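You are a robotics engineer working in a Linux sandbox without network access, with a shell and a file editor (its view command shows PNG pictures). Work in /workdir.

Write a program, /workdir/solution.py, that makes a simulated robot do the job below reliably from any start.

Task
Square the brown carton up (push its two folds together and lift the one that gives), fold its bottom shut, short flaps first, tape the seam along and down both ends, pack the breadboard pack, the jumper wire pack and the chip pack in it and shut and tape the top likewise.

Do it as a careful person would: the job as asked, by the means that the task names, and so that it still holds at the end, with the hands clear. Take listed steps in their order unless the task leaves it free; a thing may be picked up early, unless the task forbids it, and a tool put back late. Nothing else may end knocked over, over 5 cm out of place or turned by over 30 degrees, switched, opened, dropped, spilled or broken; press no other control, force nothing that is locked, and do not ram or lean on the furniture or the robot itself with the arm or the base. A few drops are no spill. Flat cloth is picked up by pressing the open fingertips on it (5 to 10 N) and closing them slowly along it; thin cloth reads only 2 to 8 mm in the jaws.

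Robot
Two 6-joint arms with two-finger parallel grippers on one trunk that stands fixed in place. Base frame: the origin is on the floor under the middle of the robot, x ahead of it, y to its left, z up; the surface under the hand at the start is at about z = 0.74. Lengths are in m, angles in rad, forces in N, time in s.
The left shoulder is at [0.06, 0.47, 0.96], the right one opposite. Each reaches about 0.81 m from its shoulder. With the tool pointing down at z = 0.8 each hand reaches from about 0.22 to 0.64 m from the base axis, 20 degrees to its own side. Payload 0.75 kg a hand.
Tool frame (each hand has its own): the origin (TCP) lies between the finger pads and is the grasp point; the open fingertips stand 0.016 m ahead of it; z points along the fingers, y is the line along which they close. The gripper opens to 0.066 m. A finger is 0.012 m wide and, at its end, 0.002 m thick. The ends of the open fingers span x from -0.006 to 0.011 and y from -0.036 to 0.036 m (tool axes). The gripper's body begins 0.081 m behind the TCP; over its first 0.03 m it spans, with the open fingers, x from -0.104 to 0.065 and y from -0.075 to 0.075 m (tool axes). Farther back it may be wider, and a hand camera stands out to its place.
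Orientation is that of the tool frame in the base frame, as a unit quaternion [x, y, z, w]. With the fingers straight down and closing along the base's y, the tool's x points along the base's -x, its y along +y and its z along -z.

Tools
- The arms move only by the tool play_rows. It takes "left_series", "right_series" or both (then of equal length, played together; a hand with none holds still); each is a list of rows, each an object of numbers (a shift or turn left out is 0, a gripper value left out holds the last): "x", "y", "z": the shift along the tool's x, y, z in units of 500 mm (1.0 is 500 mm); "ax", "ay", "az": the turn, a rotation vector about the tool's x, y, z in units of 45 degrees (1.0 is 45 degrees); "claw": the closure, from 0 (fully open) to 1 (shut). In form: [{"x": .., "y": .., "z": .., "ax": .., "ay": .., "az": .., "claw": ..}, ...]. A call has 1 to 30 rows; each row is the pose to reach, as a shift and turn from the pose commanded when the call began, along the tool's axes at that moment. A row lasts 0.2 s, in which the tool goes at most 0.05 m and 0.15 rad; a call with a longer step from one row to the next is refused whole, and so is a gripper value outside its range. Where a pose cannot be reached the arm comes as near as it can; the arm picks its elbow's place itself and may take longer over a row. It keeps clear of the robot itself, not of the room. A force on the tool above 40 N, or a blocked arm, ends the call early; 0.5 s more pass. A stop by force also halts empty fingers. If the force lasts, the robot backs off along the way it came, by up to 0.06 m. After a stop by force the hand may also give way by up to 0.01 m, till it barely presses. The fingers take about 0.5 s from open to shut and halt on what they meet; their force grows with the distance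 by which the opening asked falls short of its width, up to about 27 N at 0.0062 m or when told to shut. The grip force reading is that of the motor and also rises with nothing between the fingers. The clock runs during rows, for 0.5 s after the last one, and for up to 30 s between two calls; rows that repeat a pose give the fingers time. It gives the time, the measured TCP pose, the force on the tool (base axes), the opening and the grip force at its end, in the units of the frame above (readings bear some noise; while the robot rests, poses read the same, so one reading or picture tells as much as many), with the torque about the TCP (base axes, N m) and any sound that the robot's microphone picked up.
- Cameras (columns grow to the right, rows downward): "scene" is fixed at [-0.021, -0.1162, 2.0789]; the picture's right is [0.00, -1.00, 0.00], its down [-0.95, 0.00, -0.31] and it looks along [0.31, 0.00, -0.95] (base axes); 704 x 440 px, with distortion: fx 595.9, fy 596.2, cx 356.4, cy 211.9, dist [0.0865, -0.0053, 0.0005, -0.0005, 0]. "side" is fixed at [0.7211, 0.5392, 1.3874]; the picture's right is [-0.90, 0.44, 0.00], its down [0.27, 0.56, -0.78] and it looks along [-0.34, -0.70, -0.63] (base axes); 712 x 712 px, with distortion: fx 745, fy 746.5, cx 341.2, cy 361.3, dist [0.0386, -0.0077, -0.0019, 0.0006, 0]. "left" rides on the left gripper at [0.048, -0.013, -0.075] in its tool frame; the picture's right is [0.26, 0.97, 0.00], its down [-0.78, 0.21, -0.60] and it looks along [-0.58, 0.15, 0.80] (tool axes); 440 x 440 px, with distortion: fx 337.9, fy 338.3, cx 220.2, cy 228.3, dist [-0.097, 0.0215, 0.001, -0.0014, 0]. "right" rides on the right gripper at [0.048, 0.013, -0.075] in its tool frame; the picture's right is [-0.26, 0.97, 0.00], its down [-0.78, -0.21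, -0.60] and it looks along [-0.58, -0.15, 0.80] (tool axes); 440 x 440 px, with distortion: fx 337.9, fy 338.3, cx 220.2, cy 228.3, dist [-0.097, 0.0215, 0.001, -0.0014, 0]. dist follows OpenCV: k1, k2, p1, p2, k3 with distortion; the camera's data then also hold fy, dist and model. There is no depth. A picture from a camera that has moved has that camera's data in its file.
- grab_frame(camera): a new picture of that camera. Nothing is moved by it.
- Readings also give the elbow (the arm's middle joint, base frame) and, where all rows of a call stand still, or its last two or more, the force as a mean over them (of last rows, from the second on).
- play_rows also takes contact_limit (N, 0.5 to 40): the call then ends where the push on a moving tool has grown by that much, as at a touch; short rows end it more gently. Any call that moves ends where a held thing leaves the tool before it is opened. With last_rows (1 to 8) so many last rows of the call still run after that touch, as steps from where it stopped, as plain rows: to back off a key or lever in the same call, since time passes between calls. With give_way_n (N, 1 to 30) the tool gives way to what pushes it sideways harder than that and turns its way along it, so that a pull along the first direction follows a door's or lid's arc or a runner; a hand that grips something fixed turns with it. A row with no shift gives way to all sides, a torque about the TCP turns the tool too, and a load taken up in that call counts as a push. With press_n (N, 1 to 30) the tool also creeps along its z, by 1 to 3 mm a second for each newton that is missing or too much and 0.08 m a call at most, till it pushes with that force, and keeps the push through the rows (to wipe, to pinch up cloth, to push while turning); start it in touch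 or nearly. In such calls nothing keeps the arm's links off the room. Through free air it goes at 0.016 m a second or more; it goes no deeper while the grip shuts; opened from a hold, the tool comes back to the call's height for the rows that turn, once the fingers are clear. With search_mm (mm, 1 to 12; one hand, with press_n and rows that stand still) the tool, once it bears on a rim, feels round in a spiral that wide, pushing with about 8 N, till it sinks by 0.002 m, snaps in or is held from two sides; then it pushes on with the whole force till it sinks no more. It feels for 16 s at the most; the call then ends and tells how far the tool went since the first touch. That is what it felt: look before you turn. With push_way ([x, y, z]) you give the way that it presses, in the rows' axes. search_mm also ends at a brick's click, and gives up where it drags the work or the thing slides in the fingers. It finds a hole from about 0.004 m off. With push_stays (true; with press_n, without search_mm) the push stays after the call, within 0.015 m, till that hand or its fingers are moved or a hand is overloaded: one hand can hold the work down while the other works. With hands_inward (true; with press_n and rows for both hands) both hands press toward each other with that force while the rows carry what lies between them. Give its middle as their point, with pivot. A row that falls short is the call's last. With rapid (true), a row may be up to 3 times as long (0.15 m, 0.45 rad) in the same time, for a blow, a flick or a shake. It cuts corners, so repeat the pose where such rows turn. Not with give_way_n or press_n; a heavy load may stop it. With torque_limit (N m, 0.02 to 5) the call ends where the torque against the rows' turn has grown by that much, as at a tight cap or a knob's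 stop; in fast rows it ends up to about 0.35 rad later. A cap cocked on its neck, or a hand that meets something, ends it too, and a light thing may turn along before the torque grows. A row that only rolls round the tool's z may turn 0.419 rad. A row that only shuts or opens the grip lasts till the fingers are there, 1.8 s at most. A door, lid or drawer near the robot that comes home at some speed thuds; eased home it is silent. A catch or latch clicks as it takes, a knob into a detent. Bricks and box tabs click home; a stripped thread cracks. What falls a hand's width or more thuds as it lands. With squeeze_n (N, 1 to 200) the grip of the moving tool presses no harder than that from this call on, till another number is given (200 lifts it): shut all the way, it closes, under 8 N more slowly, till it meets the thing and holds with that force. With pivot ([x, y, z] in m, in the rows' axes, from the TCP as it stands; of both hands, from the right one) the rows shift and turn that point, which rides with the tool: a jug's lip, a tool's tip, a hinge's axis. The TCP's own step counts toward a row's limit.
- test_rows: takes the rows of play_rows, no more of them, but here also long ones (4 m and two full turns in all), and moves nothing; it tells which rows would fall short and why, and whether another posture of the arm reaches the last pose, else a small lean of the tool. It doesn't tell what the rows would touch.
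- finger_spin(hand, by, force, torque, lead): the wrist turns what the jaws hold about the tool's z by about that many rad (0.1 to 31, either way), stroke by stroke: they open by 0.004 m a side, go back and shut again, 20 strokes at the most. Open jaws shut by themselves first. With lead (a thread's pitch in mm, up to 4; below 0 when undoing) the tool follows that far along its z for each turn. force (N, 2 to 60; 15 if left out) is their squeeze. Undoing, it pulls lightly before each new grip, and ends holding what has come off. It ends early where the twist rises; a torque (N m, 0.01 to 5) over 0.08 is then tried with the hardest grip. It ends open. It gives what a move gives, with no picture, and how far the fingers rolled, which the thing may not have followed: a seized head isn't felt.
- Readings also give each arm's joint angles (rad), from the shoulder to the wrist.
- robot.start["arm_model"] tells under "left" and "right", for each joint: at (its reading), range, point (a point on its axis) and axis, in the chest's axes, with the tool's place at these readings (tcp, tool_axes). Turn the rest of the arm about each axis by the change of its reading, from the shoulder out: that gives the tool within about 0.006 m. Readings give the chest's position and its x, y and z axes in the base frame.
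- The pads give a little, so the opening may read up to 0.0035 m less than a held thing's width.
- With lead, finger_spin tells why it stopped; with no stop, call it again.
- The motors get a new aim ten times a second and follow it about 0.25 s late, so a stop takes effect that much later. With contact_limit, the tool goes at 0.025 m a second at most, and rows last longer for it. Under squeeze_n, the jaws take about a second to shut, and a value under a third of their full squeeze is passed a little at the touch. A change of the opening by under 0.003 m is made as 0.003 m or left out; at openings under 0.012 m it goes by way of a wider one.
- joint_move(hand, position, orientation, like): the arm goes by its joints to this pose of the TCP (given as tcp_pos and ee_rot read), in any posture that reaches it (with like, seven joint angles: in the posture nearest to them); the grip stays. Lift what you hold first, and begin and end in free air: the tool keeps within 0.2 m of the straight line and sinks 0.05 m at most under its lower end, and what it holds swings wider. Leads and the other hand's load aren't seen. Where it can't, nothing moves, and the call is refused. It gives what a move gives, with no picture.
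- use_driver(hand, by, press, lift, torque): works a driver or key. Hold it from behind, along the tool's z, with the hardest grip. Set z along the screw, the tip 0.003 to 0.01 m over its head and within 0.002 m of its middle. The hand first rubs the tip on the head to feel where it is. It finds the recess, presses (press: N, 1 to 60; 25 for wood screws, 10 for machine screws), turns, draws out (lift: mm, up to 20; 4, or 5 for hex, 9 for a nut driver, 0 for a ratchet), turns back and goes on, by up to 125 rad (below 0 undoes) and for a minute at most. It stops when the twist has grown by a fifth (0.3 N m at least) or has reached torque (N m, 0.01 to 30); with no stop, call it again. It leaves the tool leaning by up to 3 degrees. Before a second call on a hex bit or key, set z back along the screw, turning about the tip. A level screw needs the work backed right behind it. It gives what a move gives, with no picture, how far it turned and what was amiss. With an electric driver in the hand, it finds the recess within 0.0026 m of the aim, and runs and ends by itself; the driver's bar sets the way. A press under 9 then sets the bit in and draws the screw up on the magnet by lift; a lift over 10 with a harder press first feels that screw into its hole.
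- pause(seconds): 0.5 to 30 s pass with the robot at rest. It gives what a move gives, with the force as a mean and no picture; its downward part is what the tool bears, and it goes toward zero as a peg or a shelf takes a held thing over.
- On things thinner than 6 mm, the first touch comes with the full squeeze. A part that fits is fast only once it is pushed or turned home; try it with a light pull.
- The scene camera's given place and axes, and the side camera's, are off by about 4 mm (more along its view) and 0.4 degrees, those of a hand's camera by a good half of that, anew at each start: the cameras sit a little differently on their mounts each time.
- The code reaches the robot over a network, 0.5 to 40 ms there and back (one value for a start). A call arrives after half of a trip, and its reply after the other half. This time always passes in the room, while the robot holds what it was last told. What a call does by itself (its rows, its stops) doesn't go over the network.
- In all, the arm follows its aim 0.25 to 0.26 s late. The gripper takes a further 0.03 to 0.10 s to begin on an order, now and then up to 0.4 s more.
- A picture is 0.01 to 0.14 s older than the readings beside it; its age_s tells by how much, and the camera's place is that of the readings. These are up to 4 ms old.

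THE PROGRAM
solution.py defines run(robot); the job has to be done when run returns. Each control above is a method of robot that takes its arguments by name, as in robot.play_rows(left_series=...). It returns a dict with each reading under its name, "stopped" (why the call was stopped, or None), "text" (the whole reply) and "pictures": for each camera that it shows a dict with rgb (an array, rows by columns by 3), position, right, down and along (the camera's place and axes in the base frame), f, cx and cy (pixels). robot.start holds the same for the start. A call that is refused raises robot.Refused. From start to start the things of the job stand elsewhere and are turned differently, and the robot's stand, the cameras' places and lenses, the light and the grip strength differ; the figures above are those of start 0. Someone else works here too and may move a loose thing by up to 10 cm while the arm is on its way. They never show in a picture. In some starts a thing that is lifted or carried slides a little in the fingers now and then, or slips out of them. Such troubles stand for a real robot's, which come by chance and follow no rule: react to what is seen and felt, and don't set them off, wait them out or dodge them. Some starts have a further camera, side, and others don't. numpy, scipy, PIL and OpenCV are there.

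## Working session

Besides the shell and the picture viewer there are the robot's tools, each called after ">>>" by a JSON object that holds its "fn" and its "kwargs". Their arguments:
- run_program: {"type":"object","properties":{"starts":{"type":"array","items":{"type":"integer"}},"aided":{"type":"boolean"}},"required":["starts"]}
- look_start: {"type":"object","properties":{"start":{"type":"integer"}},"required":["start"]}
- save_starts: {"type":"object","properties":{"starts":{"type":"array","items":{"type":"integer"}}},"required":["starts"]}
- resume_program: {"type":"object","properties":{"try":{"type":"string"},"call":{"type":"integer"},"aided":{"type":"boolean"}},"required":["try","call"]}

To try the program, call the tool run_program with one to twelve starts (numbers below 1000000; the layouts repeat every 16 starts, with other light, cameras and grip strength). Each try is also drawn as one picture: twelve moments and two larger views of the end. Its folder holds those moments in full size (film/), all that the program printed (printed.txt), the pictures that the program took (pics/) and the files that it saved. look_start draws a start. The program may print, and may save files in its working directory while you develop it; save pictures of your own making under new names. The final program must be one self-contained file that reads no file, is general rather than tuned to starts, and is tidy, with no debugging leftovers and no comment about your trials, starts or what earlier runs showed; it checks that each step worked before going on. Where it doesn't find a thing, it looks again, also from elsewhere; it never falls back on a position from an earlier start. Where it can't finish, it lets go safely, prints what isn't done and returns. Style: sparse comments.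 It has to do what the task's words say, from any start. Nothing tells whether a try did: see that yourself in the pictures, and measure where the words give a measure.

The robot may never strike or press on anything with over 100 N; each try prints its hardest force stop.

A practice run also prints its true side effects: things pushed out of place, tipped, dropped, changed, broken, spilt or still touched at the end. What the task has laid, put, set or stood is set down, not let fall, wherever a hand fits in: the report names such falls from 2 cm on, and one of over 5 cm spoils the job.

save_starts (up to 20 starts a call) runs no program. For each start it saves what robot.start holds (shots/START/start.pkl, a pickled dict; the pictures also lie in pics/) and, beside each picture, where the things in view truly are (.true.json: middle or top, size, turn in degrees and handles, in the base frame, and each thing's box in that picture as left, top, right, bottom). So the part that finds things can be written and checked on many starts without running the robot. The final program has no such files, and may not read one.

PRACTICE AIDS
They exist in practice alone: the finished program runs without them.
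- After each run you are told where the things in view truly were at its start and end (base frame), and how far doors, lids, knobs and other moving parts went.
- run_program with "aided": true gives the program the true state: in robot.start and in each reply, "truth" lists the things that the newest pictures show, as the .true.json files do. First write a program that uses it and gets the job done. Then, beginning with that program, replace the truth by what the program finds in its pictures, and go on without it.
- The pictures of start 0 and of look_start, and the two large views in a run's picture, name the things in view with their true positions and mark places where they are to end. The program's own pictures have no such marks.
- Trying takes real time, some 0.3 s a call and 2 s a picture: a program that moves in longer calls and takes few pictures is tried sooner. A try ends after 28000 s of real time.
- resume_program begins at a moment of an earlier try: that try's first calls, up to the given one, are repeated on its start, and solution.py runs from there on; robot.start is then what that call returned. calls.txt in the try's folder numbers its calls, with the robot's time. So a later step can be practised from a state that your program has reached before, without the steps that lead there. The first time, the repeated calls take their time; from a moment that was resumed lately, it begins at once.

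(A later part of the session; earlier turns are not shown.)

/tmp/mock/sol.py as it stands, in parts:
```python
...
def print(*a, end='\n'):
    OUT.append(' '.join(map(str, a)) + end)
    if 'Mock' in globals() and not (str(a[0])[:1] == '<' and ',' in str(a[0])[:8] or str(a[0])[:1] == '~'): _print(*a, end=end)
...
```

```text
truly, at the end (base frame, m): brown carton middle [0.394, -0.096, 0.792], turned -52.0 degrees; breadboard pack middle [0.356, -0.127, 0.754], turned 39.0 degrees; brown carton inside top [0.337, -0.14, 0.748], turned -52.0 degrees; jumper wire pack middle [0.342, -0.132, 0.777], turned -142.0 degrees; chip pack middle [0.339, -0.136, 0.802], turned -141.0 degrees; brown carton back top flap middle [0.311, -0.164, 0.843], turned to 89.9 degrees (shut 90.0, open 0.0); brown carton right top flap middle [0.378, -0.194, 0.839], turned to 90.0 degrees (shut 90.0, open 0.0); red tape gun middle [0.436, -0.486, 0.769], turned 1.0 degrees; brown carton back wall middle [0.282, -0.186, 0.792], turned to 91.3 degrees (shut 90.0, open 0.0); brown carton right wall middle [0.401, -0.221, 0.792], turned to 88.7 degrees (shut 90.0, open 0.0); brown carton front top flap middle [0.366, -0.118, 0.843], turned to 90.3 degrees (shut 90.0, open 0.0); brown carton left top flap middle [0.298, -0.088, 0.839], turned to 90.0 degrees (shut 90.0, open 0.0); brown carton left wall middle [0.275, -0.061, 0.792], turned to 88.7 degrees (shut 90.0, open 0.0); brown carton back bottom flap middle [0.311, -0.164, 0.742], turned to 90.0 degrees (shut 90.0, open 0.0); red meter lead middle [0.57, 0.408, 0.806]; black meter lead middle [0.577, 0.406, 0.806]
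truly, parts that move: brown carton back top flap turns from 90 (shut) to 0 (open) degrees: 0 at the start, -0.7 to 90.3 on the way, 89.9 at the end; brown carton back wall turns from 90 (shut) to 0 (open) degrees: 178 at the start, 45 to 178 on the way, 91.3 at the end; brown carton front top flap turns from 90 (shut) to 0 (open) degrees: 0 at the start, -0.8 to 90.4 on the way, 90.3 at the end; brown carton left top flap turns from 90 (shut) to 0 (open) degrees: 0 at the start, 0 to 129.9 on the way, 90 at the end; brown carton left wall turns from 90 (shut) to 0 (open) degrees: 2 at the start, 2 to 135 on the way, 88.7 at the end; brown carton back bottom flap turns from 90 (shut) to 0 (open) degrees: 0 at the start, -0.8 to 90.4 on the way, 90 at the end; brown carton left bottom flap turns from 90 (shut) to 0 (open) degrees: 0 at the start, 0 to 132.7 on the way, 89.7 at the end; brown carton front bottom flap turns from 90 (shut) to 0 (open) degrees: 0 at the start, -0.5 to 90.4 on the way, 90 at the end
The carton is packed, shut and taped at both ends.

start 113: the program ran to its end; ended at 970 s after 673 calls; force stops 0; side effects: none; picture: runs/121_start113/film.png
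truly, at the start (base frame, m): brown carton middle [0.415, -0.155, 0.742], turned -73.0 degrees; breadboard pack middle [0.439, 0.085, 0.75], turned 136.0 degrees; brown carton inside top [0.373, -0.168, 0.813], turned -73.0 degrees; jumper wire pack middle [0.254, -0.019, 0.753], turned 93.0 degrees; chip pack middle [0.602, 0.032, 0.752], turned -34.0 degrees; brown carton left bottom flap middle [0.327, -0.15, 0.748], turned to 0.0 degrees (shut 90.0, open 0.0); brown carton front bottom flap middle [0.333, -0.18, 0.742], turned to 0.0 degrees (shut 90.0, open 0.0); brown carton back bottom flap middle [0.374, -0.314, 0.751], turned to 0.0 degrees (shut 90.0, open 0.0); brown carton left wall middle [0.406, -0.126, 0.748], turned to 2.0 degrees (shut 90.0, open 0.0); brown carton back wall middle [0.457, -0.288, 0.751], turned to 178.0 degrees (shut 90.0, open 0.0); brown carton left top flap middle [0.485, -0.101, 0.748], turned to 0.0 degrees (shut 90.0, open 0.0); brown carton front top flap middle [0.498, -0.129, 0.742], turned to 0.0 degrees (shut 90.0, open 0.0); brown carton back top flap middle [0.539, -0.263, 0.751], turned to 0.0 degrees (shut 90.0, open 0.0)
truly, at the end (base frame, m): brown carton middle [0.393, -0.096, 0.792], turned -55.0 degrees; breadboard pack middle [0.354, -0.126, 0.754], turned -145.0 degrees; brown carton inside top [0.334, -0.137, 0.748], turned -55.0 degrees; jumper wire pack middle [0.344, -0.13, 0.777], turned -145.0 degrees; chip pack middle [0.336, -0.133, 0.801], turned 35.0 degrees; brown carton right top flap middle [0.372, -0.193, 0.839], turned to 90.0 degrees (shut 90.0, open 0.0); brown carton back top flap middle [0.307, -0.161, 0.843], turned to 89.9 degrees (shut 90.0, open 0.0); brown carton back wall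 middle [0.277, -0.182, 0.792], turned to 91.7 degrees (shut 90.0, open 0.0); brown carton right wall middle [0.394, -0.222, 0.792], turned to 88.3 degrees (shut 90.0, open 0.0); brown carton front top flap middle [0.363, -0.116, 0.843], turned to 90.3 degrees (shut 90.0, open 0.0); brown carton left top flap middle [0.298, -0.084, 0.839], turned to 90.0 degrees (shut 90.0, open 0.0); brown carton left wall middle [0.276, -0.056, 0.792], turned to 88.3 degrees (shut 90.0, open 0.0); red meter lead middle [0.57, 0.358, 0.806]; black meter lead middle [0.576, 0.356, 0.806]; red tape gun middle [0.531, -0.516, 0.769], turned 12.0 degrees; brown carton back bottom flap middle [0.307, -0.161, 0.742], turned to 90.0 degrees (shut 90.0, open 0.0)
truly, parts that move: brown carton left bottom flap turns from 90 (shut) to 0 (open) degrees: 0 at the start, 0 to 131.1 on the way, 89.7 at the end; brown carton front bottom flap turns from 90 (shut) to 0 (open) degrees: 0 at the start, -1.4 to 90.3 on the way, 90 at the end; brown carton back bottom flap turns from 90 (shut) to 0 (open) degrees: 0 at the start, -0.8 to 90.4 on the way, 90 at the end; brown carton left wall turns from 90 (shut) to 0 (open) degrees: 2 at the start, 2 to 135 on the way, 88.3 at the end; brown carton back wall turns from 90 (shut) to 0 (open) degrees: 178 at the start, 45 to 178 on the way, 91.7 at the end; brown carton left top flap turns from 90 (shut) to 0 (open) degrees: 0 at the start, 0 to 130 on the way, 90 at the end; brown carton front top flap turns from 90 (shut) to 0 (open) degrees: 0 at the start, -4 to 90.4 on the way, 90.3 at the end; brown carton back top flap turns from 90 (shut) to 0 (open) degrees: 0 at the start, -1.4 to 90.3 on the way, 89.9 at the end
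Trying again: a move was stopped: stopped in row 5 (left hand): the held thing left the tool; the commanded pose is now the measured one.
The carton is packed, shut and taped at both ends.

start 114: the program ran to its end; ended at 976 s after 669 calls; force stops 0; side effects: none; picture: runs/121_start114/film.png
truly, at the start (base frame, m): brown carton middle [0.365, -0.16, 0.742], turned -90.0 degrees; breadboard pack middle [0.525, 0.026, 0.75], turned -21.0 degrees; brown carton inside top [0.32, -0.16, 0.813], turned -90.0 degrees; jumper wire pack middle [0.411, 0.013, 0.753], turned -95.0 degrees; chip pack middle [0.282, -0.017, 0.752], turned -14.0 degrees; brown carton back wall middle [0.365, -0.3, 0.751], turned to 178.0 degrees (shut 90.0, open 0.0); brown carton back top flap middle [0.451, -0.3, 0.751], turned to 0.0 degrees (shut 90.0, open 0.0); brown carton back bottom flap middle [0.279, -0.3, 0.751], turned to 0.0 degrees (shut 90.0, open 0.0); red tape gun middle [0.414, -0.511, 0.769], turned 10.0 degrees; brown carton front top flap middle [0.451, -0.16, 0.742], turned to 0.0 degrees (shut 90.0, open 0.0); brown carton left wall middle [0.365, -0.13, 0.748], turned to 2.0 degrees (shut 90.0, open 0.0); brown carton front bottom flap middle [0.279, -0.16, 0.742], turned to 0.0 degrees (shut 90.0, open 0.0); brown carton left top flap middle [0.447, -0.13, 0.748], turned to 0.0 degrees (shut 90.0, open 0.0); brown carton left bottom flap middle [0.283, -0.13, 0.748], turned to 0.0 degrees (shut 90.0, open 0.0); red meter lead middle [0.57, 0.358, 0.806]; black meter lead middle [0.576, 0.356, 0.806]
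truly, at the end (base frame, m): brown carton middle [0.395, -0.092, 0.792], turned -54.0 degrees; breadboard pack middle [0.353, -0.126, 0.754], turned 38.0 degrees; brown carton inside top [0.337, -0.135, 0.748], turned -54.0 degrees; jumper wire pack middle [0.346, -0.129, 0.777], turned 37.0 degrees; chip pack middle [0.331, -0.135, 0.802], turned 38.0 degrees; red tape gun middle [0.419, -0.516, 0.769], turned 7.0 degrees; brown carton right top flap middle [0.376, -0.191, 0.839], turned to 90.0 degrees (shut 90.0, open 0.0); brown carton back top flap middle [0.311, -0.16, 0.843], turned to 89.9 degrees (shut 90.0, open 0.0); brown carton back wall middle [0.282, -0.181, 0.792], turned to 92.1 degrees (shut 90.0, open 0.0); brown carton right wall middle [0.398, -0.219, 0.792], turned to 87.9 degrees (shut 90.0, open 0.0); brown carton front top flap middle [0.366, -0.113, 0.843], turned to 90.3 degrees (shut 90.0, open 0.0); brown carton left top flap middle [0.3, -0.082, 0.839], turned to 90.0 degrees (shut 90.0, open 0.0); red meter lead middle [0.57, 0.358, 0.806]; brown carton left wall middle [0.278, -0.054, 0.792], turned to 87.9 degrees (shut 90.0, open 0.0); black meter lead middle [0.576, 0.356, 0.806]; brown carton back bottom flap middle [0.311, -0.16, 0.742], turned to 90.0 degrees (shut 90.0, open 0.0)
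truly, parts that move: brown carton back wall turns from 90 (shut) to 0 (open) degrees: 178 at the start, 45 to 178 on the way, 92.1 at the end; brown carton back top flap turns from 90 (shut) to 0 (open) degrees: 0 at the start, -0.7 to 90.3 on the way, 89.9 at the end; brown carton back bottom flap turns from 90 (shut) to 0 (open) degrees: 0 at the start, -1.8 to 90.3 on the way, 90 at the end; brown carton front top flap turns from 90 (shut) to 0 (open) degrees: 0 at the start, -1.4 to 90.4 on the way, 90.3 at the end; brown carton left wall turns from 90 (shut) to 0 (open) degrees: 2 at the start, 2 to 135 on the way, 87.9 at the end; brown carton front bottom flap turns from 90 (shut) to 0 (open) degrees: 0 at the start, -1.5 to 90.4 on the way, 90 at the end; brown carton left top flap turns from 90 (shut) to 0 (open) degrees: 0 at the start, 0 to 133.8 on the way, 90 at the end; brown carton left bottom flap turns from 90 (shut) to 0 (open) degrees: 0 at the start, 0 to 132.1 on the way, 89.7 at the end
The carton is packed, shut and taped at both ends.

start 119: the program ran to its end; ended at 937 s after 621 calls; force stops 0; side effects: none; picture: runs/121_start119/film.png
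truly, at the start (base frame, m): brown carton middle [0.362, -0.149, 0.742], turned -113.0 degrees; breadboard pack middle [0.525, -0.008, 0.75], turned -11.0 degrees; brown carton inside top [0.321, -0.132, 0.813], turned -113.0 degrees; jumper wire pack middle [0.411, 0.019, 0.753], turned -162.0 degrees; chip pack middle [0.388, 0.096, 0.752], turned 8.0 degrees; brown carton back wall middle [0.306, -0.278, 0.751], turned to 178.0 degrees (shut 90.0, open 0.0); brown carton back top flap middle [0.386, -0.312, 0.751], turned to 0.0 degrees (shut 90.0, open 0.0); brown carton left wall middle [0.374, -0.122, 0.748], turned to 2.0 degrees (shut 90.0, open 0.0); brown carton back bottom flap middle [0.227, -0.244, 0.751], turned to 0.0 degrees (shut 90.0, open 0.0); brown carton front top flap middle [0.441, -0.184, 0.742], turned to 0.0 degrees (shut 90.0, open 0.0); brown carton left top flap middle [0.45, -0.154, 0.748], turned to 0.0 degrees (shut 90.0, open 0.0); brown carton front bottom flap middle [0.283, -0.115, 0.742], turned to 0.0 degrees (shut 90.0, open 0.0); brown carton left bottom flap middle [0.298, -0.089, 0.748], turned to 0.0 degrees (shut 90.0, open 0.0); red tape gun middle [0.499, -0.485, 0.769], turned 15.0 degrees
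truly, at the end (base frame, m): brown carton middle [0.394, -0.091, 0.792], turned -53.0 degrees; breadboard pack middle [0.354, -0.123, 0.753], turned 40.0 degrees; brown carton inside top [0.337, -0.134, 0.748], turned -53.0 degrees; jumper wire pack middle [0.345, -0.13, 0.776], turned -142.0 degrees; chip pack middle [0.338, -0.136, 0.801], turned 39.0 degrees; brown carton right top flap middle [0.378, -0.19, 0.839], turned to 90.0 degrees (shut 90.0, open 0.0); brown carton back top flap middle [0.312, -0.161, 0.843], turned to 89.9 degrees (shut 90.0, open 0.0); brown carton back wall middle [0.284, -0.182, 0.792], turned to 92.4 degrees (shut 90.0, open 0.0); brown carton right wall middle [0.401, -0.217, 0.792], turned to 87.6 degrees (shut 90.0, open 0.0); red tape gun middle [0.504, -0.49, 0.769], turned 11.0 degrees; brown carton left top flap middle [0.3, -0.083, 0.839], turned to 90.0 degrees (shut 90.0, open 0.0); brown carton front top flap middle [0.366, -0.112, 0.843], turned to 90.3 degrees (shut 90.0, open 0.0); brown carton left wall middle [0.277, -0.056, 0.792], turned to 87.6 degrees (shut 90.0, open 0.0); black meter lead middle [0.577, 0.356, 0.806]; brown carton back bottom flap middle [0.312, -0.161, 0.742], turned to 90.0 degrees (shut 90.0, open 0.0)
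truly, parts that move: brown carton back wall turns from 90 (shut) to 0 (open) degrees: 178 at the start, 45 to 178 on the way, 92.4 at the end; brown carton back top flap turns from 90 (shut) to 0 (open) degrees: 0 at the start, -1 to 90.4 on the way, 89.9 at the end; brown carton left wall turns from 90 (shut) to 0 (open) degrees: 2 at the start, 2 to 135 on the way, 87.6 at the end; brown carton back bottom flap turns from 90 (shut) to 0 (open) degrees: 0 at the start, -0.2 to 90.4 on the way, 90 at the end; brown carton front top flap turns from 90 (shut) to 0 (open) degrees: 0 at the start, -3.5 to 90.4 on the way, 90.3 at the end; brown carton left top flap turns from 90 (shut) to 0 (open) degrees: 0 at the start, 0 to 130.8 on the way, 90 at the end; brown carton front bottom flap turns from 90 (shut) to 0 (open) degrees: 0 at the start, -0.8 to 90.3 on the way, 90 at the end; brown carton left bottom flap turns from 90 (shut) to 0 (open) degrees: 0 at the start, 0 to 134.3 on the way, 89.7 at the end
The carton is packed, shut and taped at both ends.
```

```bash
cd /workdir && cmp solution.py dev/solution_v5.py && echo same && ls runs | grep '^121' && ls runs/121_start104 runs/121_start104/film && ls runs/121_start104/pics | tail -8 && cat dev/mont.py
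```

```text
same
121_start104
121_start105
121_start106
121_start107
121_start108
121_start109
121_start110
121_start111
121_start112
121_start113
121_start114
121_start119
runs/121_start104:
calls.txt
film
film.png
pics
printed.txt
solution.py

runs/121_start104/film:
00_0s.png
01_84s.png
02_218s.png
03_356s.png
04_477s.png
05_556s.png
06_636s.png
07_671s.png
08_699s.png
09_766s.png
10_868s.png
11_921s.png
666_right.json
666_right.png
668_scene.json
668_scene.png
669_scene.json
669_scene.png
671_right.json
671_right.png
import sys,glob,cv2,numpy as np
def mont(files,out,cols=3,w=440):
    ims=[]
    for f in files:
        i=cv2.imread(f) if isinstance(f,str) else f
        i=cv2.resize(i,(w,int(i.shape[0]*w/i.shape[1])),interpolation=cv2.INTER_AREA if i.shape[1]>w else cv2.INTER_CUBIC)
        if isinstance(f,str): cv2.putText(i,f.split('/')[-1][:-4],(3,12),0,0.45,(0,255,255),1)
        ims.append(i)
    rows=[]
    for k in range(0,len(ims),cols):
        r=ims[k:k+cols]; h=max(i.shape[0] for i in r)
        r=[np.pad(i,((0,h-i.shape[0]),(0,0),(0,0))) for i in r]+[np.zeros((h,w,3),np.uint8)]*(cols-len(r))
        rows.append(np.hstack(r))
    cv2.imwrite(out,np.vstack(rows))
if __name__=='__main__':
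    mont(sys.argv[3:],'/workdir/v/m.png',int(sys.argv[1]),int(sys.argv[2]))
```

```bash
cd /workdir && python3 dev/mont.py 3 600 $(for s in 104 105 106 107 108 109 110 111 112 113 114 119; do f=$(ls runs/121_start$s/pics/*_scene.png | tail -1); cp $f v/s$s.png; echo v/s$s.png; done) && cp v/m.png v/m_scene.png; python3 - <<'E'
from PIL import Image
print(Image.open('/workdir/runs/121_start104/film.png').size, Image.open('/workdir/runs/121_start104/film/11_921s.png').size)
E
for s in 104 105 106 107 108 109 110 111 112 113 114 119; do echo == $s; tail -4 runs/121_start$s/printed.txt | cut -c1-200; done
```

```text
(1280, 1000) (640, 400)
== 104
The carton is packed, shut and taped at both ends.
== 105
The carton is packed, shut and taped at both ends.
== 106
Trying again: the fingers missed the chip pack.
The carton is packed, shut and taped at both ends.
== 107
Trying again: a move was stopped: stopped in row 16 (right hand): the held thing left the tool; the commanded pose is now the measured one.
The carton is packed, shut and taped at both ends.
== 108
Trying again: a move was stopped: stopped in row 9 (right hand): the held thing left the tool; the commanded pose is now the measured one.
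Trying again: a move was stopped: stopped in row 3 (right hand): the held thing left the tool; the commanded pose is now the measured one.
Trying again: a move was stopped: stopped in row 4 (left hand): the held thing left the tool; the commanded pose is now the measured one.
The carton is packed, shut and taped at both ends.
== 109
Trying again: a move was stopped: stopped in row 1 (right hand): the held thing left the tool; the commanded pose is now the measured one.
Trying again: the fingers missed the breadboard pack.
The carton is packed, shut and taped at both ends.
== 110
The carton is packed, shut and taped at both ends.
== 111
Trying again: the breadboard pack is not to be seen.
Trying again: the breadboard pack is not to be seen.
Trying again: the breadboard pack is not to be seen.
Stopped: the breadboard pack is not in the carton. Not done: pack the three packs, fold the short top flaps, shut and tape the top.
== 112
The carton is packed, shut and taped at both ends.
== 113
Trying again: a move was stopped: stopped in row 5 (left hand): the held thing left the tool; the commanded pose is now the measured one.
The carton is packed, shut and taped at both ends.
== 114
The carton is packed, shut and taped at both ends.
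== 119
The carton is packed, shut and taped at both ends.
```

View /workdir/v/m_scene.png

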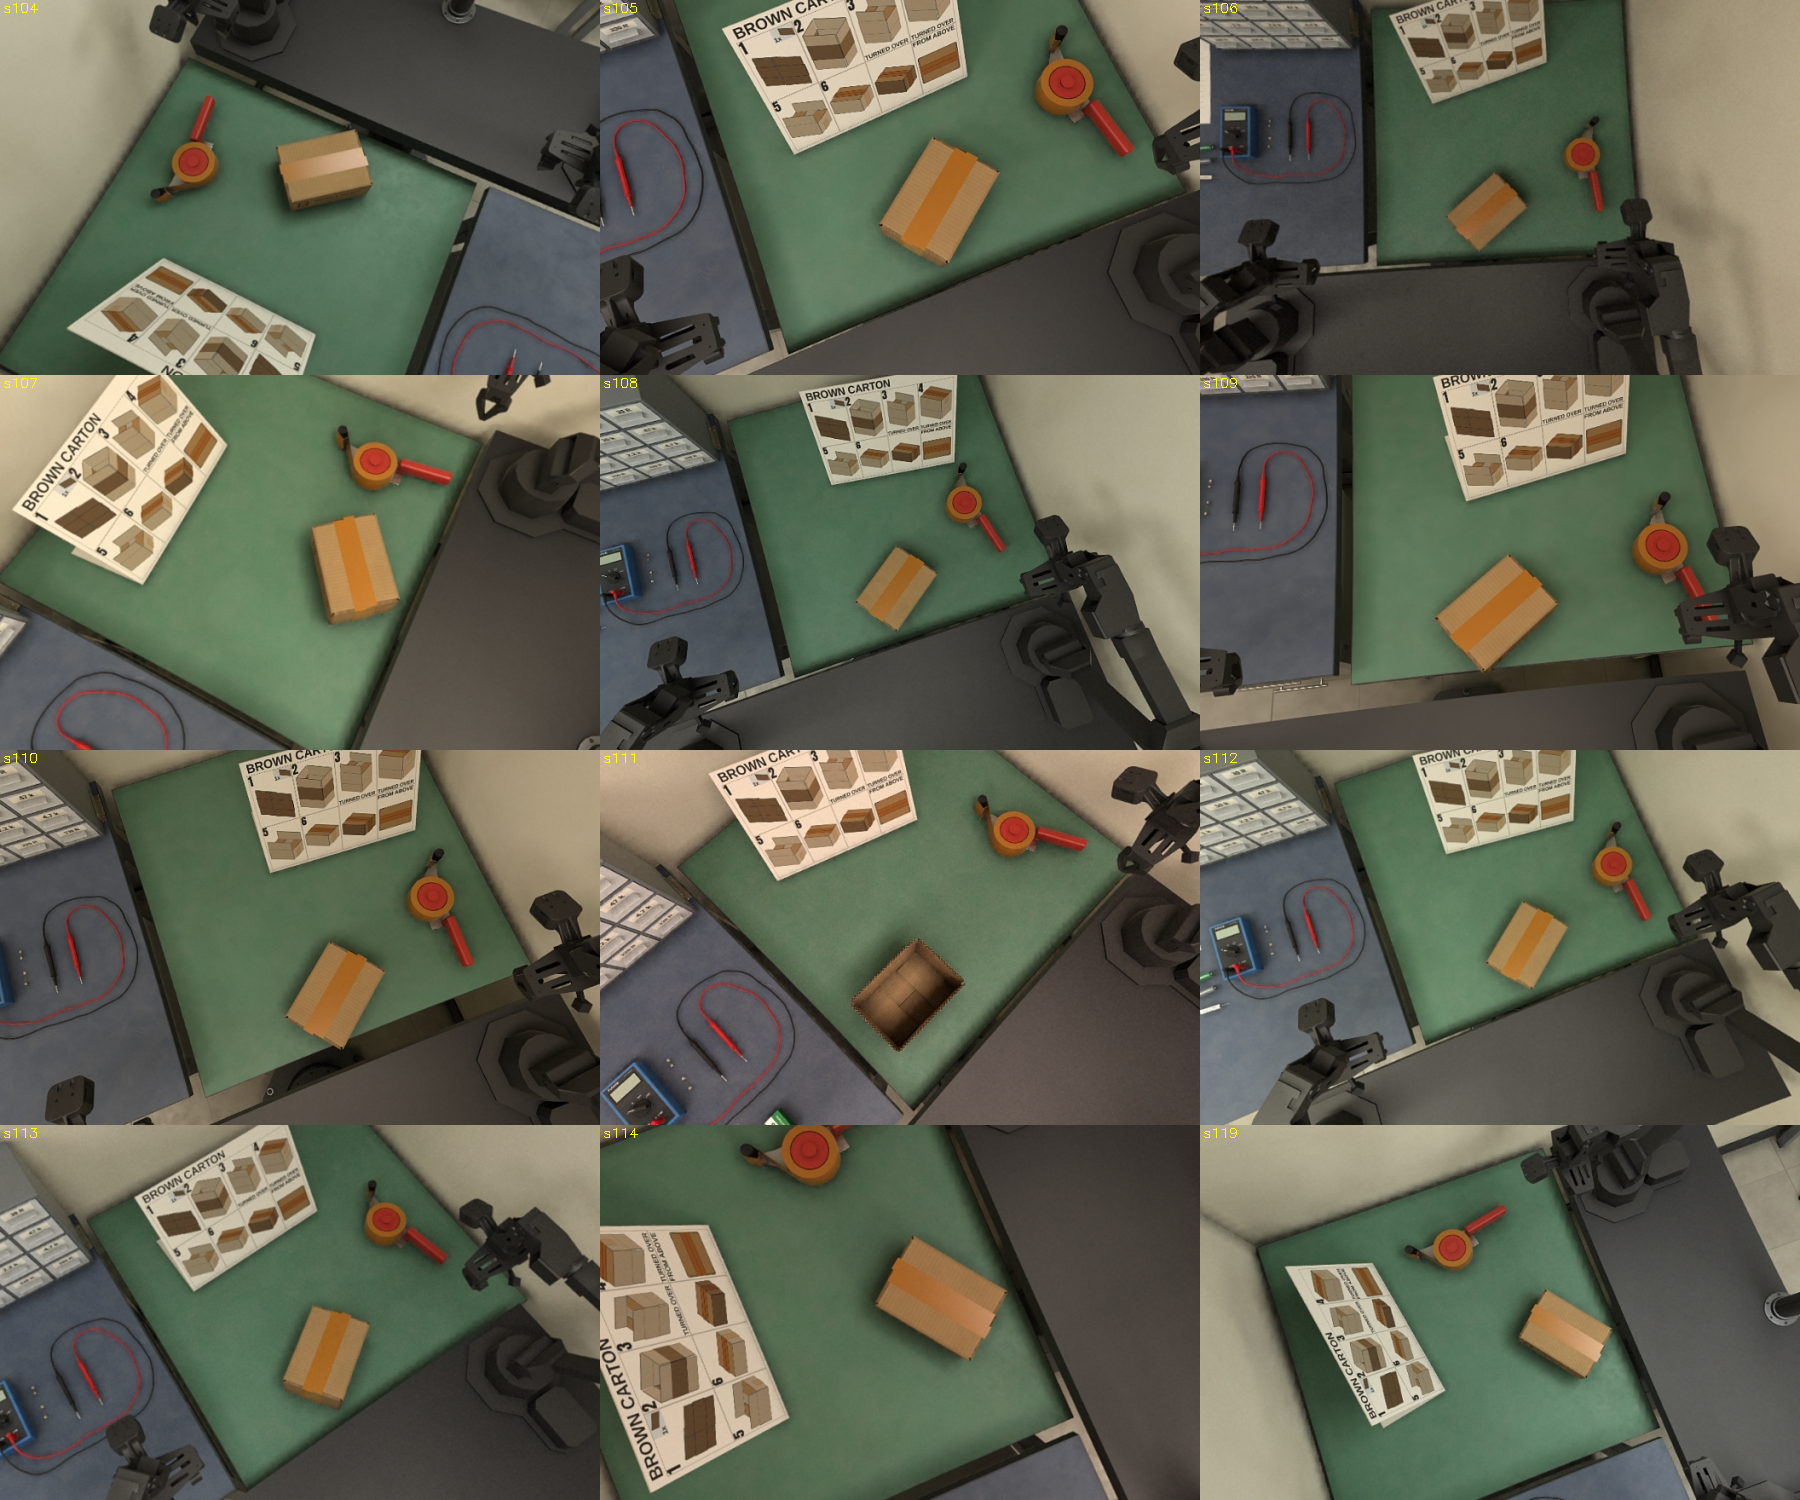

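View /workdir/runs/121_start104/film.png

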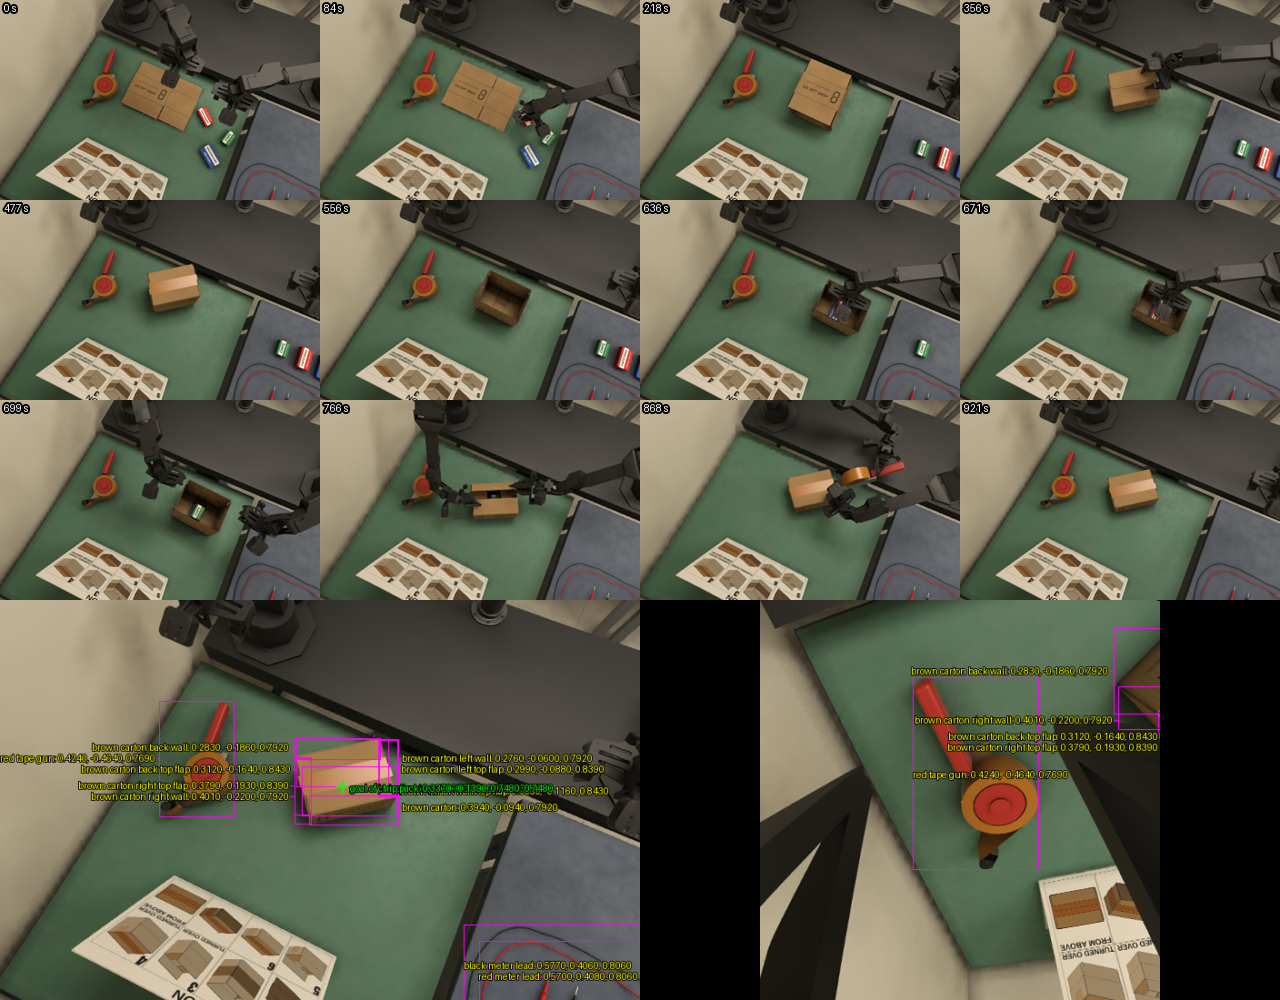

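```bash
cd /workdir && for s in 104 105 106 107 108 109 110 112 113 114 119; do echo "== $s: $(ls runs/121_start$s/pics/*.png | wc -l) $(ls runs/121_start$s/pics/*.png | xargs -n1 basename | sed 's/.png//' | tail -22 | tr '\n' ' ')"; done; grep -n "def " solution.py | tail -60
```

```text
== 104: 126 534_scene 535_scene 537_left 540_scene 552_scene 554_left 555_right 557_scene 559_scene 598_right 600_scene 601_scene 603_right 606_scene 607_right 616_scene 663_scene 665_left 666_right 668_scene 669_scene 671_right 
== 105: 128 545_right 547_scene 548_scene 550_scene 562_scene 564_left 565_right 567_scene 569_scene 608_right 610_scene 611_scene 613_right 616_scene 617_right 625_scene 672_scene 674_left 675_right 677_scene 678_scene 680_right 
== 106: 129 572_scene 573_scene 575_left 578_scene 590_scene 592_left 593_right 595_scene 597_scene 636_right 638_scene 639_scene 641_right 644_scene 645_right 656_scene 703_scene 705_left 706_right 708_scene 709_scene 711_right 
== 107: 137 635_right 637_scene 638_scene 640_scene 652_scene 654_left 655_right 657_scene 659_scene 698_right 700_scene 701_scene 703_right 706_scene 707_right 716_scene 763_scene 765_left 766_right 768_scene 769_scene 771_right 
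== 108: 154 686_scene 687_scene 689_left 692_scene 704_scene 706_left 707_right 709_scene 711_scene 750_right 752_scene 753_scene 755_right 758_scene 759_right 766_scene 813_scene 815_left 816_right 818_scene 819_scene 821_right 
== 109: 136 586_right 588_scene 589_scene 591_scene 603_scene 605_left 606_right 608_scene 610_scene 649_right 651_scene 652_scene 654_right 657_scene 658_right 666_scene 713_scene 715_left 716_right 718_scene 719_scene 721_right 
== 110: 123 526_right 528_scene 529_scene 531_scene 543_scene 545_left 546_right 548_scene 550_scene 589_right 591_scene 592_scene 594_right 597_scene 598_right 609_scene 656_scene 658_left 659_right 661_scene 662_scene 664_right 
== 112: 126 529_scene 530_scene 532_left 535_scene 547_scene 549_left 550_right 552_scene 554_scene 593_right 595_scene 596_scene 598_right 601_scene 602_right 611_scene 658_scene 660_left 661_right 663_scene 664_scene 666_right 
== 113: 135 575_right 577_scene 578_scene 580_scene 592_scene 594_left 595_right 597_scene 599_scene 638_right 640_scene 641_scene 643_right 646_scene 647_right 654_scene 701_scene 703_left 704_right 706_scene 707_scene 709_right 
== 114: 132 564_scene 566_scene 578_scene 580_left 581_right 583_scene 585_scene 624_right 626_scene 627_scene 629_right 632_right 635_scene 636_right 647_scene 694_scene 696_left 697_right 699_scene 700_scene 702_right 705_right 
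== 119: 124 520_scene 521_scene 523_left 526_scene 538_scene 540_left 541_right 543_scene 545_scene 584_right 586_scene 587_scene 589_right 592_scene 593_right 601_scene 648_scene 650_left 651_right 653_scene 654_scene 656_right 
1180:    def find_carton(self, ends):
1183:    def place_flat(self, ajar):
1196:    def pinch_folds(self, flat, again):
1228:    def pop(self, W):
1244:    def square(self, tube):
1275:    def clasp_pose(self, h, W, roll, tilt):
1280:    def clasp(self, carton, c, roll, tilt, slope=0.0):
1292:    def carry(self, way, step=0.02, force=7.0):
1309:    def unclasp(self):
1319:    def stand(self, tube):
1333:    def slide(self, box, goal):
1340:    def flip(self, box):
1359:    def fold_short(self, box):
1377:    def flap_grip(h, box, angle, back=0.0, out=0.0):
1385:    def pinch_flap(self, h, box, angle):
1395:    def draw(self, found, box, angle):
1402:    def pass_short(self, box):
1414:    def crease_near(self, box, leaning_in):
1424:    def fold_long(self, box, goal):
1450:    def hold_down(self, *pose):
1463:def off_ground(points, room):
1470:    def close_look(self, x, y, z):
1475:    def find_gun(self):
1484:    def followed(self, poses, bend):
1497:    def over_gun(self, gun, height):
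1506:    def can_take(self, gun):
1509:    def gun_spot(self):
1512:    def shut_on_gun(self, gun):
1519:    def lay_out_gun(self, goal, good):
1536:    def take_gun(self):
1551:    def holds_gun(self):
1555:    def return_gun(self):
1570:    def move_gun(self, gun, goal):
1595:    def turn_gun(self, gun):
1611:    def nudge_gun(self):
1644:    def pried(self, most=1):
1648:    def roller_pose(self, box, u, z, lean):
1662:    def roll(self, box, u, z, lean, ahead=0.0, down=0.0, step=0.008):
1669:    def run_wall(self, box, side, lean, heights):
1677:    def lift_off(self, way):
1683:    def hold_aside(self, box):
1693:    def find_roller(self):
1709:    def start_strip(self, box):
1719:    def end_strip(self, box):
1752:    def retreat(self, hands=HANDS):
1780:    def attempt(self, act, *arguments, hands=HANDS):
1790:    def until(self, act, done, ends, failure, tries=4):
1799:    def prepare(self):
1805:    def clear_table(self):
1819:    def square_up(self):
1823:    def stand_up(self):
1826:    def fold(self):
1827:        def fold_short(box):
1833:    def seal(self, box):
1852:    def close(self):
1863:    def shift(self, x, y, yaw):
1869:    def turn_over(self):
1870:        def flip(box):
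1876:    def load(self):
1891:def run(robot):
```

```bash
cd /workdir && cat runs/121_start111/printed.txt; ls runs/121_start111/pics/*.png | xargs -n1 basename | sed 's/.png//' | tail -40 | tr '\n' ' '; tail -60 runs/121_start111/calls.txt | cut -c1-160
```

```text
Trying again: a move was stopped: stopped in row 3 (right hand): the held thing left the tool; the commanded pose is now the measured one.
Trying again: a move was stopped: stopped in row 2 (left hand): the held thing left the tool; the commanded pose is now the measured one.
Trying again: the breadboard pack is not to be seen.
Trying again: the breadboard pack is not to be seen.
Trying again: the breadboard pack is not to be seen.
Trying again: the breadboard pack is not to be seen.
Trying again: the breadboard pack is not to be seen.
Stopped: the breadboard pack is not in the carton. Not done: pack the three packs, fold the short top flaps, shut and tape the top.
583_left 584_scene 591_scene 593_left 594_right 596_scene 597_scene 599_left 602_left 605_scene 607_left 608_scene 610_left 611_scene 613_left 614_scene 616_left 617_scene 624_scene 626_left 627_right 629_scene 630_scene 632_left 635_left 638_scene 640_left 641_scene 643_left 644_scene 646_left 647_scene 649_left 650_scene 657_scene 659_left 660_right 662_scene 663_scene 665_left 576 802.3 s play_rows
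577 802.3 s grab_frame
578 802.5 s grab_frame
579 807.5 s play_rows
580 807.5 s grab_frame
581 808.3 s grab_frame
582 810.2 s play_rows
583 811.6 s play_rows
584 812.9 s play_rows
585 813.8 s joint_move
586 814.7 s joint_move
587 815.5 s play_rows
588 815.5 s grab_frame
589 818.3 s play_rows
590 818.3 s grab_frame
591 818.4 s grab_frame
592 820.7 s play_rows
593 820.8 s grab_frame
594 821.5 s grab_frame
595 823.7 s play_rows
596 823.7 s grab_frame
597 825.5 s play_rows
598 828.5 s play_rows
599 828.5 s grab_frame
600 830.4 s play_rows
601 832.9 s play_rows
602 832.9 s grab_frame
603 835.1 s play_rows
604 835.1 s grab_frame
605 835.3 s grab_frame
606 837.8 s play_rows
607 837.8 s grab_frame
608 838.0 s grab_frame
609 840.4 s play_rows
610 840.4 s grab_frame
611 840.6 s grab_frame
612 845.6 s play_rows
613 845.6 s grab_frame
614 846.4 s grab_frame
615 848.4 s play_rows
616 849.7 s play_rows
617 851.0 s play_rows
618 852.0 s joint_move
619 852.9 s joint_move
620 853.6 s play_rows
621 853.6 s grab_frame
622 856.5 s play_rows
623 856.5 s grab_frame
624 856.5 s grab_frame
625 859.0 s play_rows
626 859.0 s grab_frame
627 859.8 s grab_frame
628 862.0 s play_rows
629 862.0 s grab_frame
630 863.8 s play_rows
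631 865.1 s play_rows
632 866.5 s play_rows
633 867.4 s joint_move
634 868.3 s joint_move
635 869.0 s play_rows
```

```bash
cd /workdir && sed -n 1833,1901p solution.py; F=""; for s in 104 105 106 107 108 109 110 112 113 114 119; do l=$(ls runs/121_start$s/pics/*_left.png | tail -1); n=$(basename $l | cut -c1-3); r=runs/121_start$s/pics/$(printf %03d $((10#$n+1)))_right.png; cp $l v/t${s}L.png; cp $r v/t${s}R.png; F="$F v/t${s}L.png v/t${s}R.png"; done; python3 dev/mont.py 6 320 $F && cp v/m.png v/m_ends.png; python3 dev/mont.py 4 440 $(ls runs/121_start111/pics/*_left.png | tail -12) && cp v/m.png v/m_111.png
```

```text
    def seal(self, box):
        """Shut the long flaps, unless tape holds them already, and lay one strip."""
        goal = Box(box.end, *TAPE_AT)
        if box.tape[:8].sum() > (min(box.flaps[::2]) < 70):
            if np.linalg.norm(box.c - goal.c) > 0.02 or abs(box.yaw - goal.yaw) > 4:
                return self.slide(box, goal)
            self.hold_aside(box)
        else:
            self.fold_long(box, goal)
            self.carton = box = self.examine(goal.c[:2], goal.yaw, [box.end], ["right"])
            if min(box.flaps[::2]) < 70:
                raise Trouble("the long flaps are not held shut")
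        holding = self.left.at, self.left.R
        for _ in range(5):
            if self.attempt(self.start_strip, box, hands=["right"]):
                return self.end_strip(box)
            self.hold_down(*holding)
        raise Trouble("the strip could not be begun")

    def close(self):
        self.gun_home, self.creased, self.strips = None, set(), 0
        taped = lambda box: box.tape.all() or self.strips > 3 and np.delete(box.tape, (10, 13)).all()
        self.until(self.seal, taped, [self.carton.end], "the tape does not cover the seam and both ends", 8)
        if not self.carton.tape.all():
            print(f"The {self.carton.end} tape runs only 4 cm down an end.")
        for _ in range(3):
            if self.attempt(self.lay_out_gun, self.gun_home, self.gun_home.near):
                return self.rest()
        raise Trouble("the tape gun is not back in its place")

    def shift(self, x, y, yaw):
        end = self.carton.end
        there = lambda box: abs(box.c[1] - y) < 0.02 and abs(box.yaw - yaw) < 7
        if not there(self.carton):
            self.until(lambda box: self.slide(box, Box(end, x, y, yaw)), there, [end], "the carton does not slide")

    def turn_over(self):
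        def flip(box):
            self.shift(*TURN_AT, 0)
            self.flip(self.carton)

        self.until(flip, lambda box: box.end == "top", ["top", "bottom"], "the carton does not turn over")

    def load(self):
        self.shift(*LOAD_AT)
        floor = TABLE + 2 * BOARD
        self.things["carton"] = Pack("carton", self.carton.c, self.carton.yaw, V(SHORT + 0.01, LONG + 0.01, 2 * HIGH))
        for name in PACKS:
            self.until(partial(self.stow, name, floor), partial(self.packed, name), ["top"], f"the {name} is not in the carton", 6)
            floor += self.things.pop(name).size[2]


STEPS = (("find the carton", Job.prepare), ("clear the table", Job.clear_table), ("square the carton up", Job.square_up),
         ("stand it bottom up", Job.stand_up), ("fold the short bottom flaps", Job.fold), ("shut and tape the bottom", Job.close),
         ("turn it over", Job.turn_over), ("pack the three packs", Job.load), ("fold the short top flaps", Job.fold),
         ("shut and tape the top", Job.close))


def run(robot):
    job = Job(robot)
    for k, (_, step) in enumerate(STEPS):
        try:
            step(job)
        except Exception as trouble:
            with suppress(Trouble, robot.Refused):
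                job.retreat()
            print(f"Stopped: {trouble}. Not done: {', '.join(what for what, _ in STEPS[k:])}.")
            return
    print("The carton is packed, shut and taped at both ends.")
```

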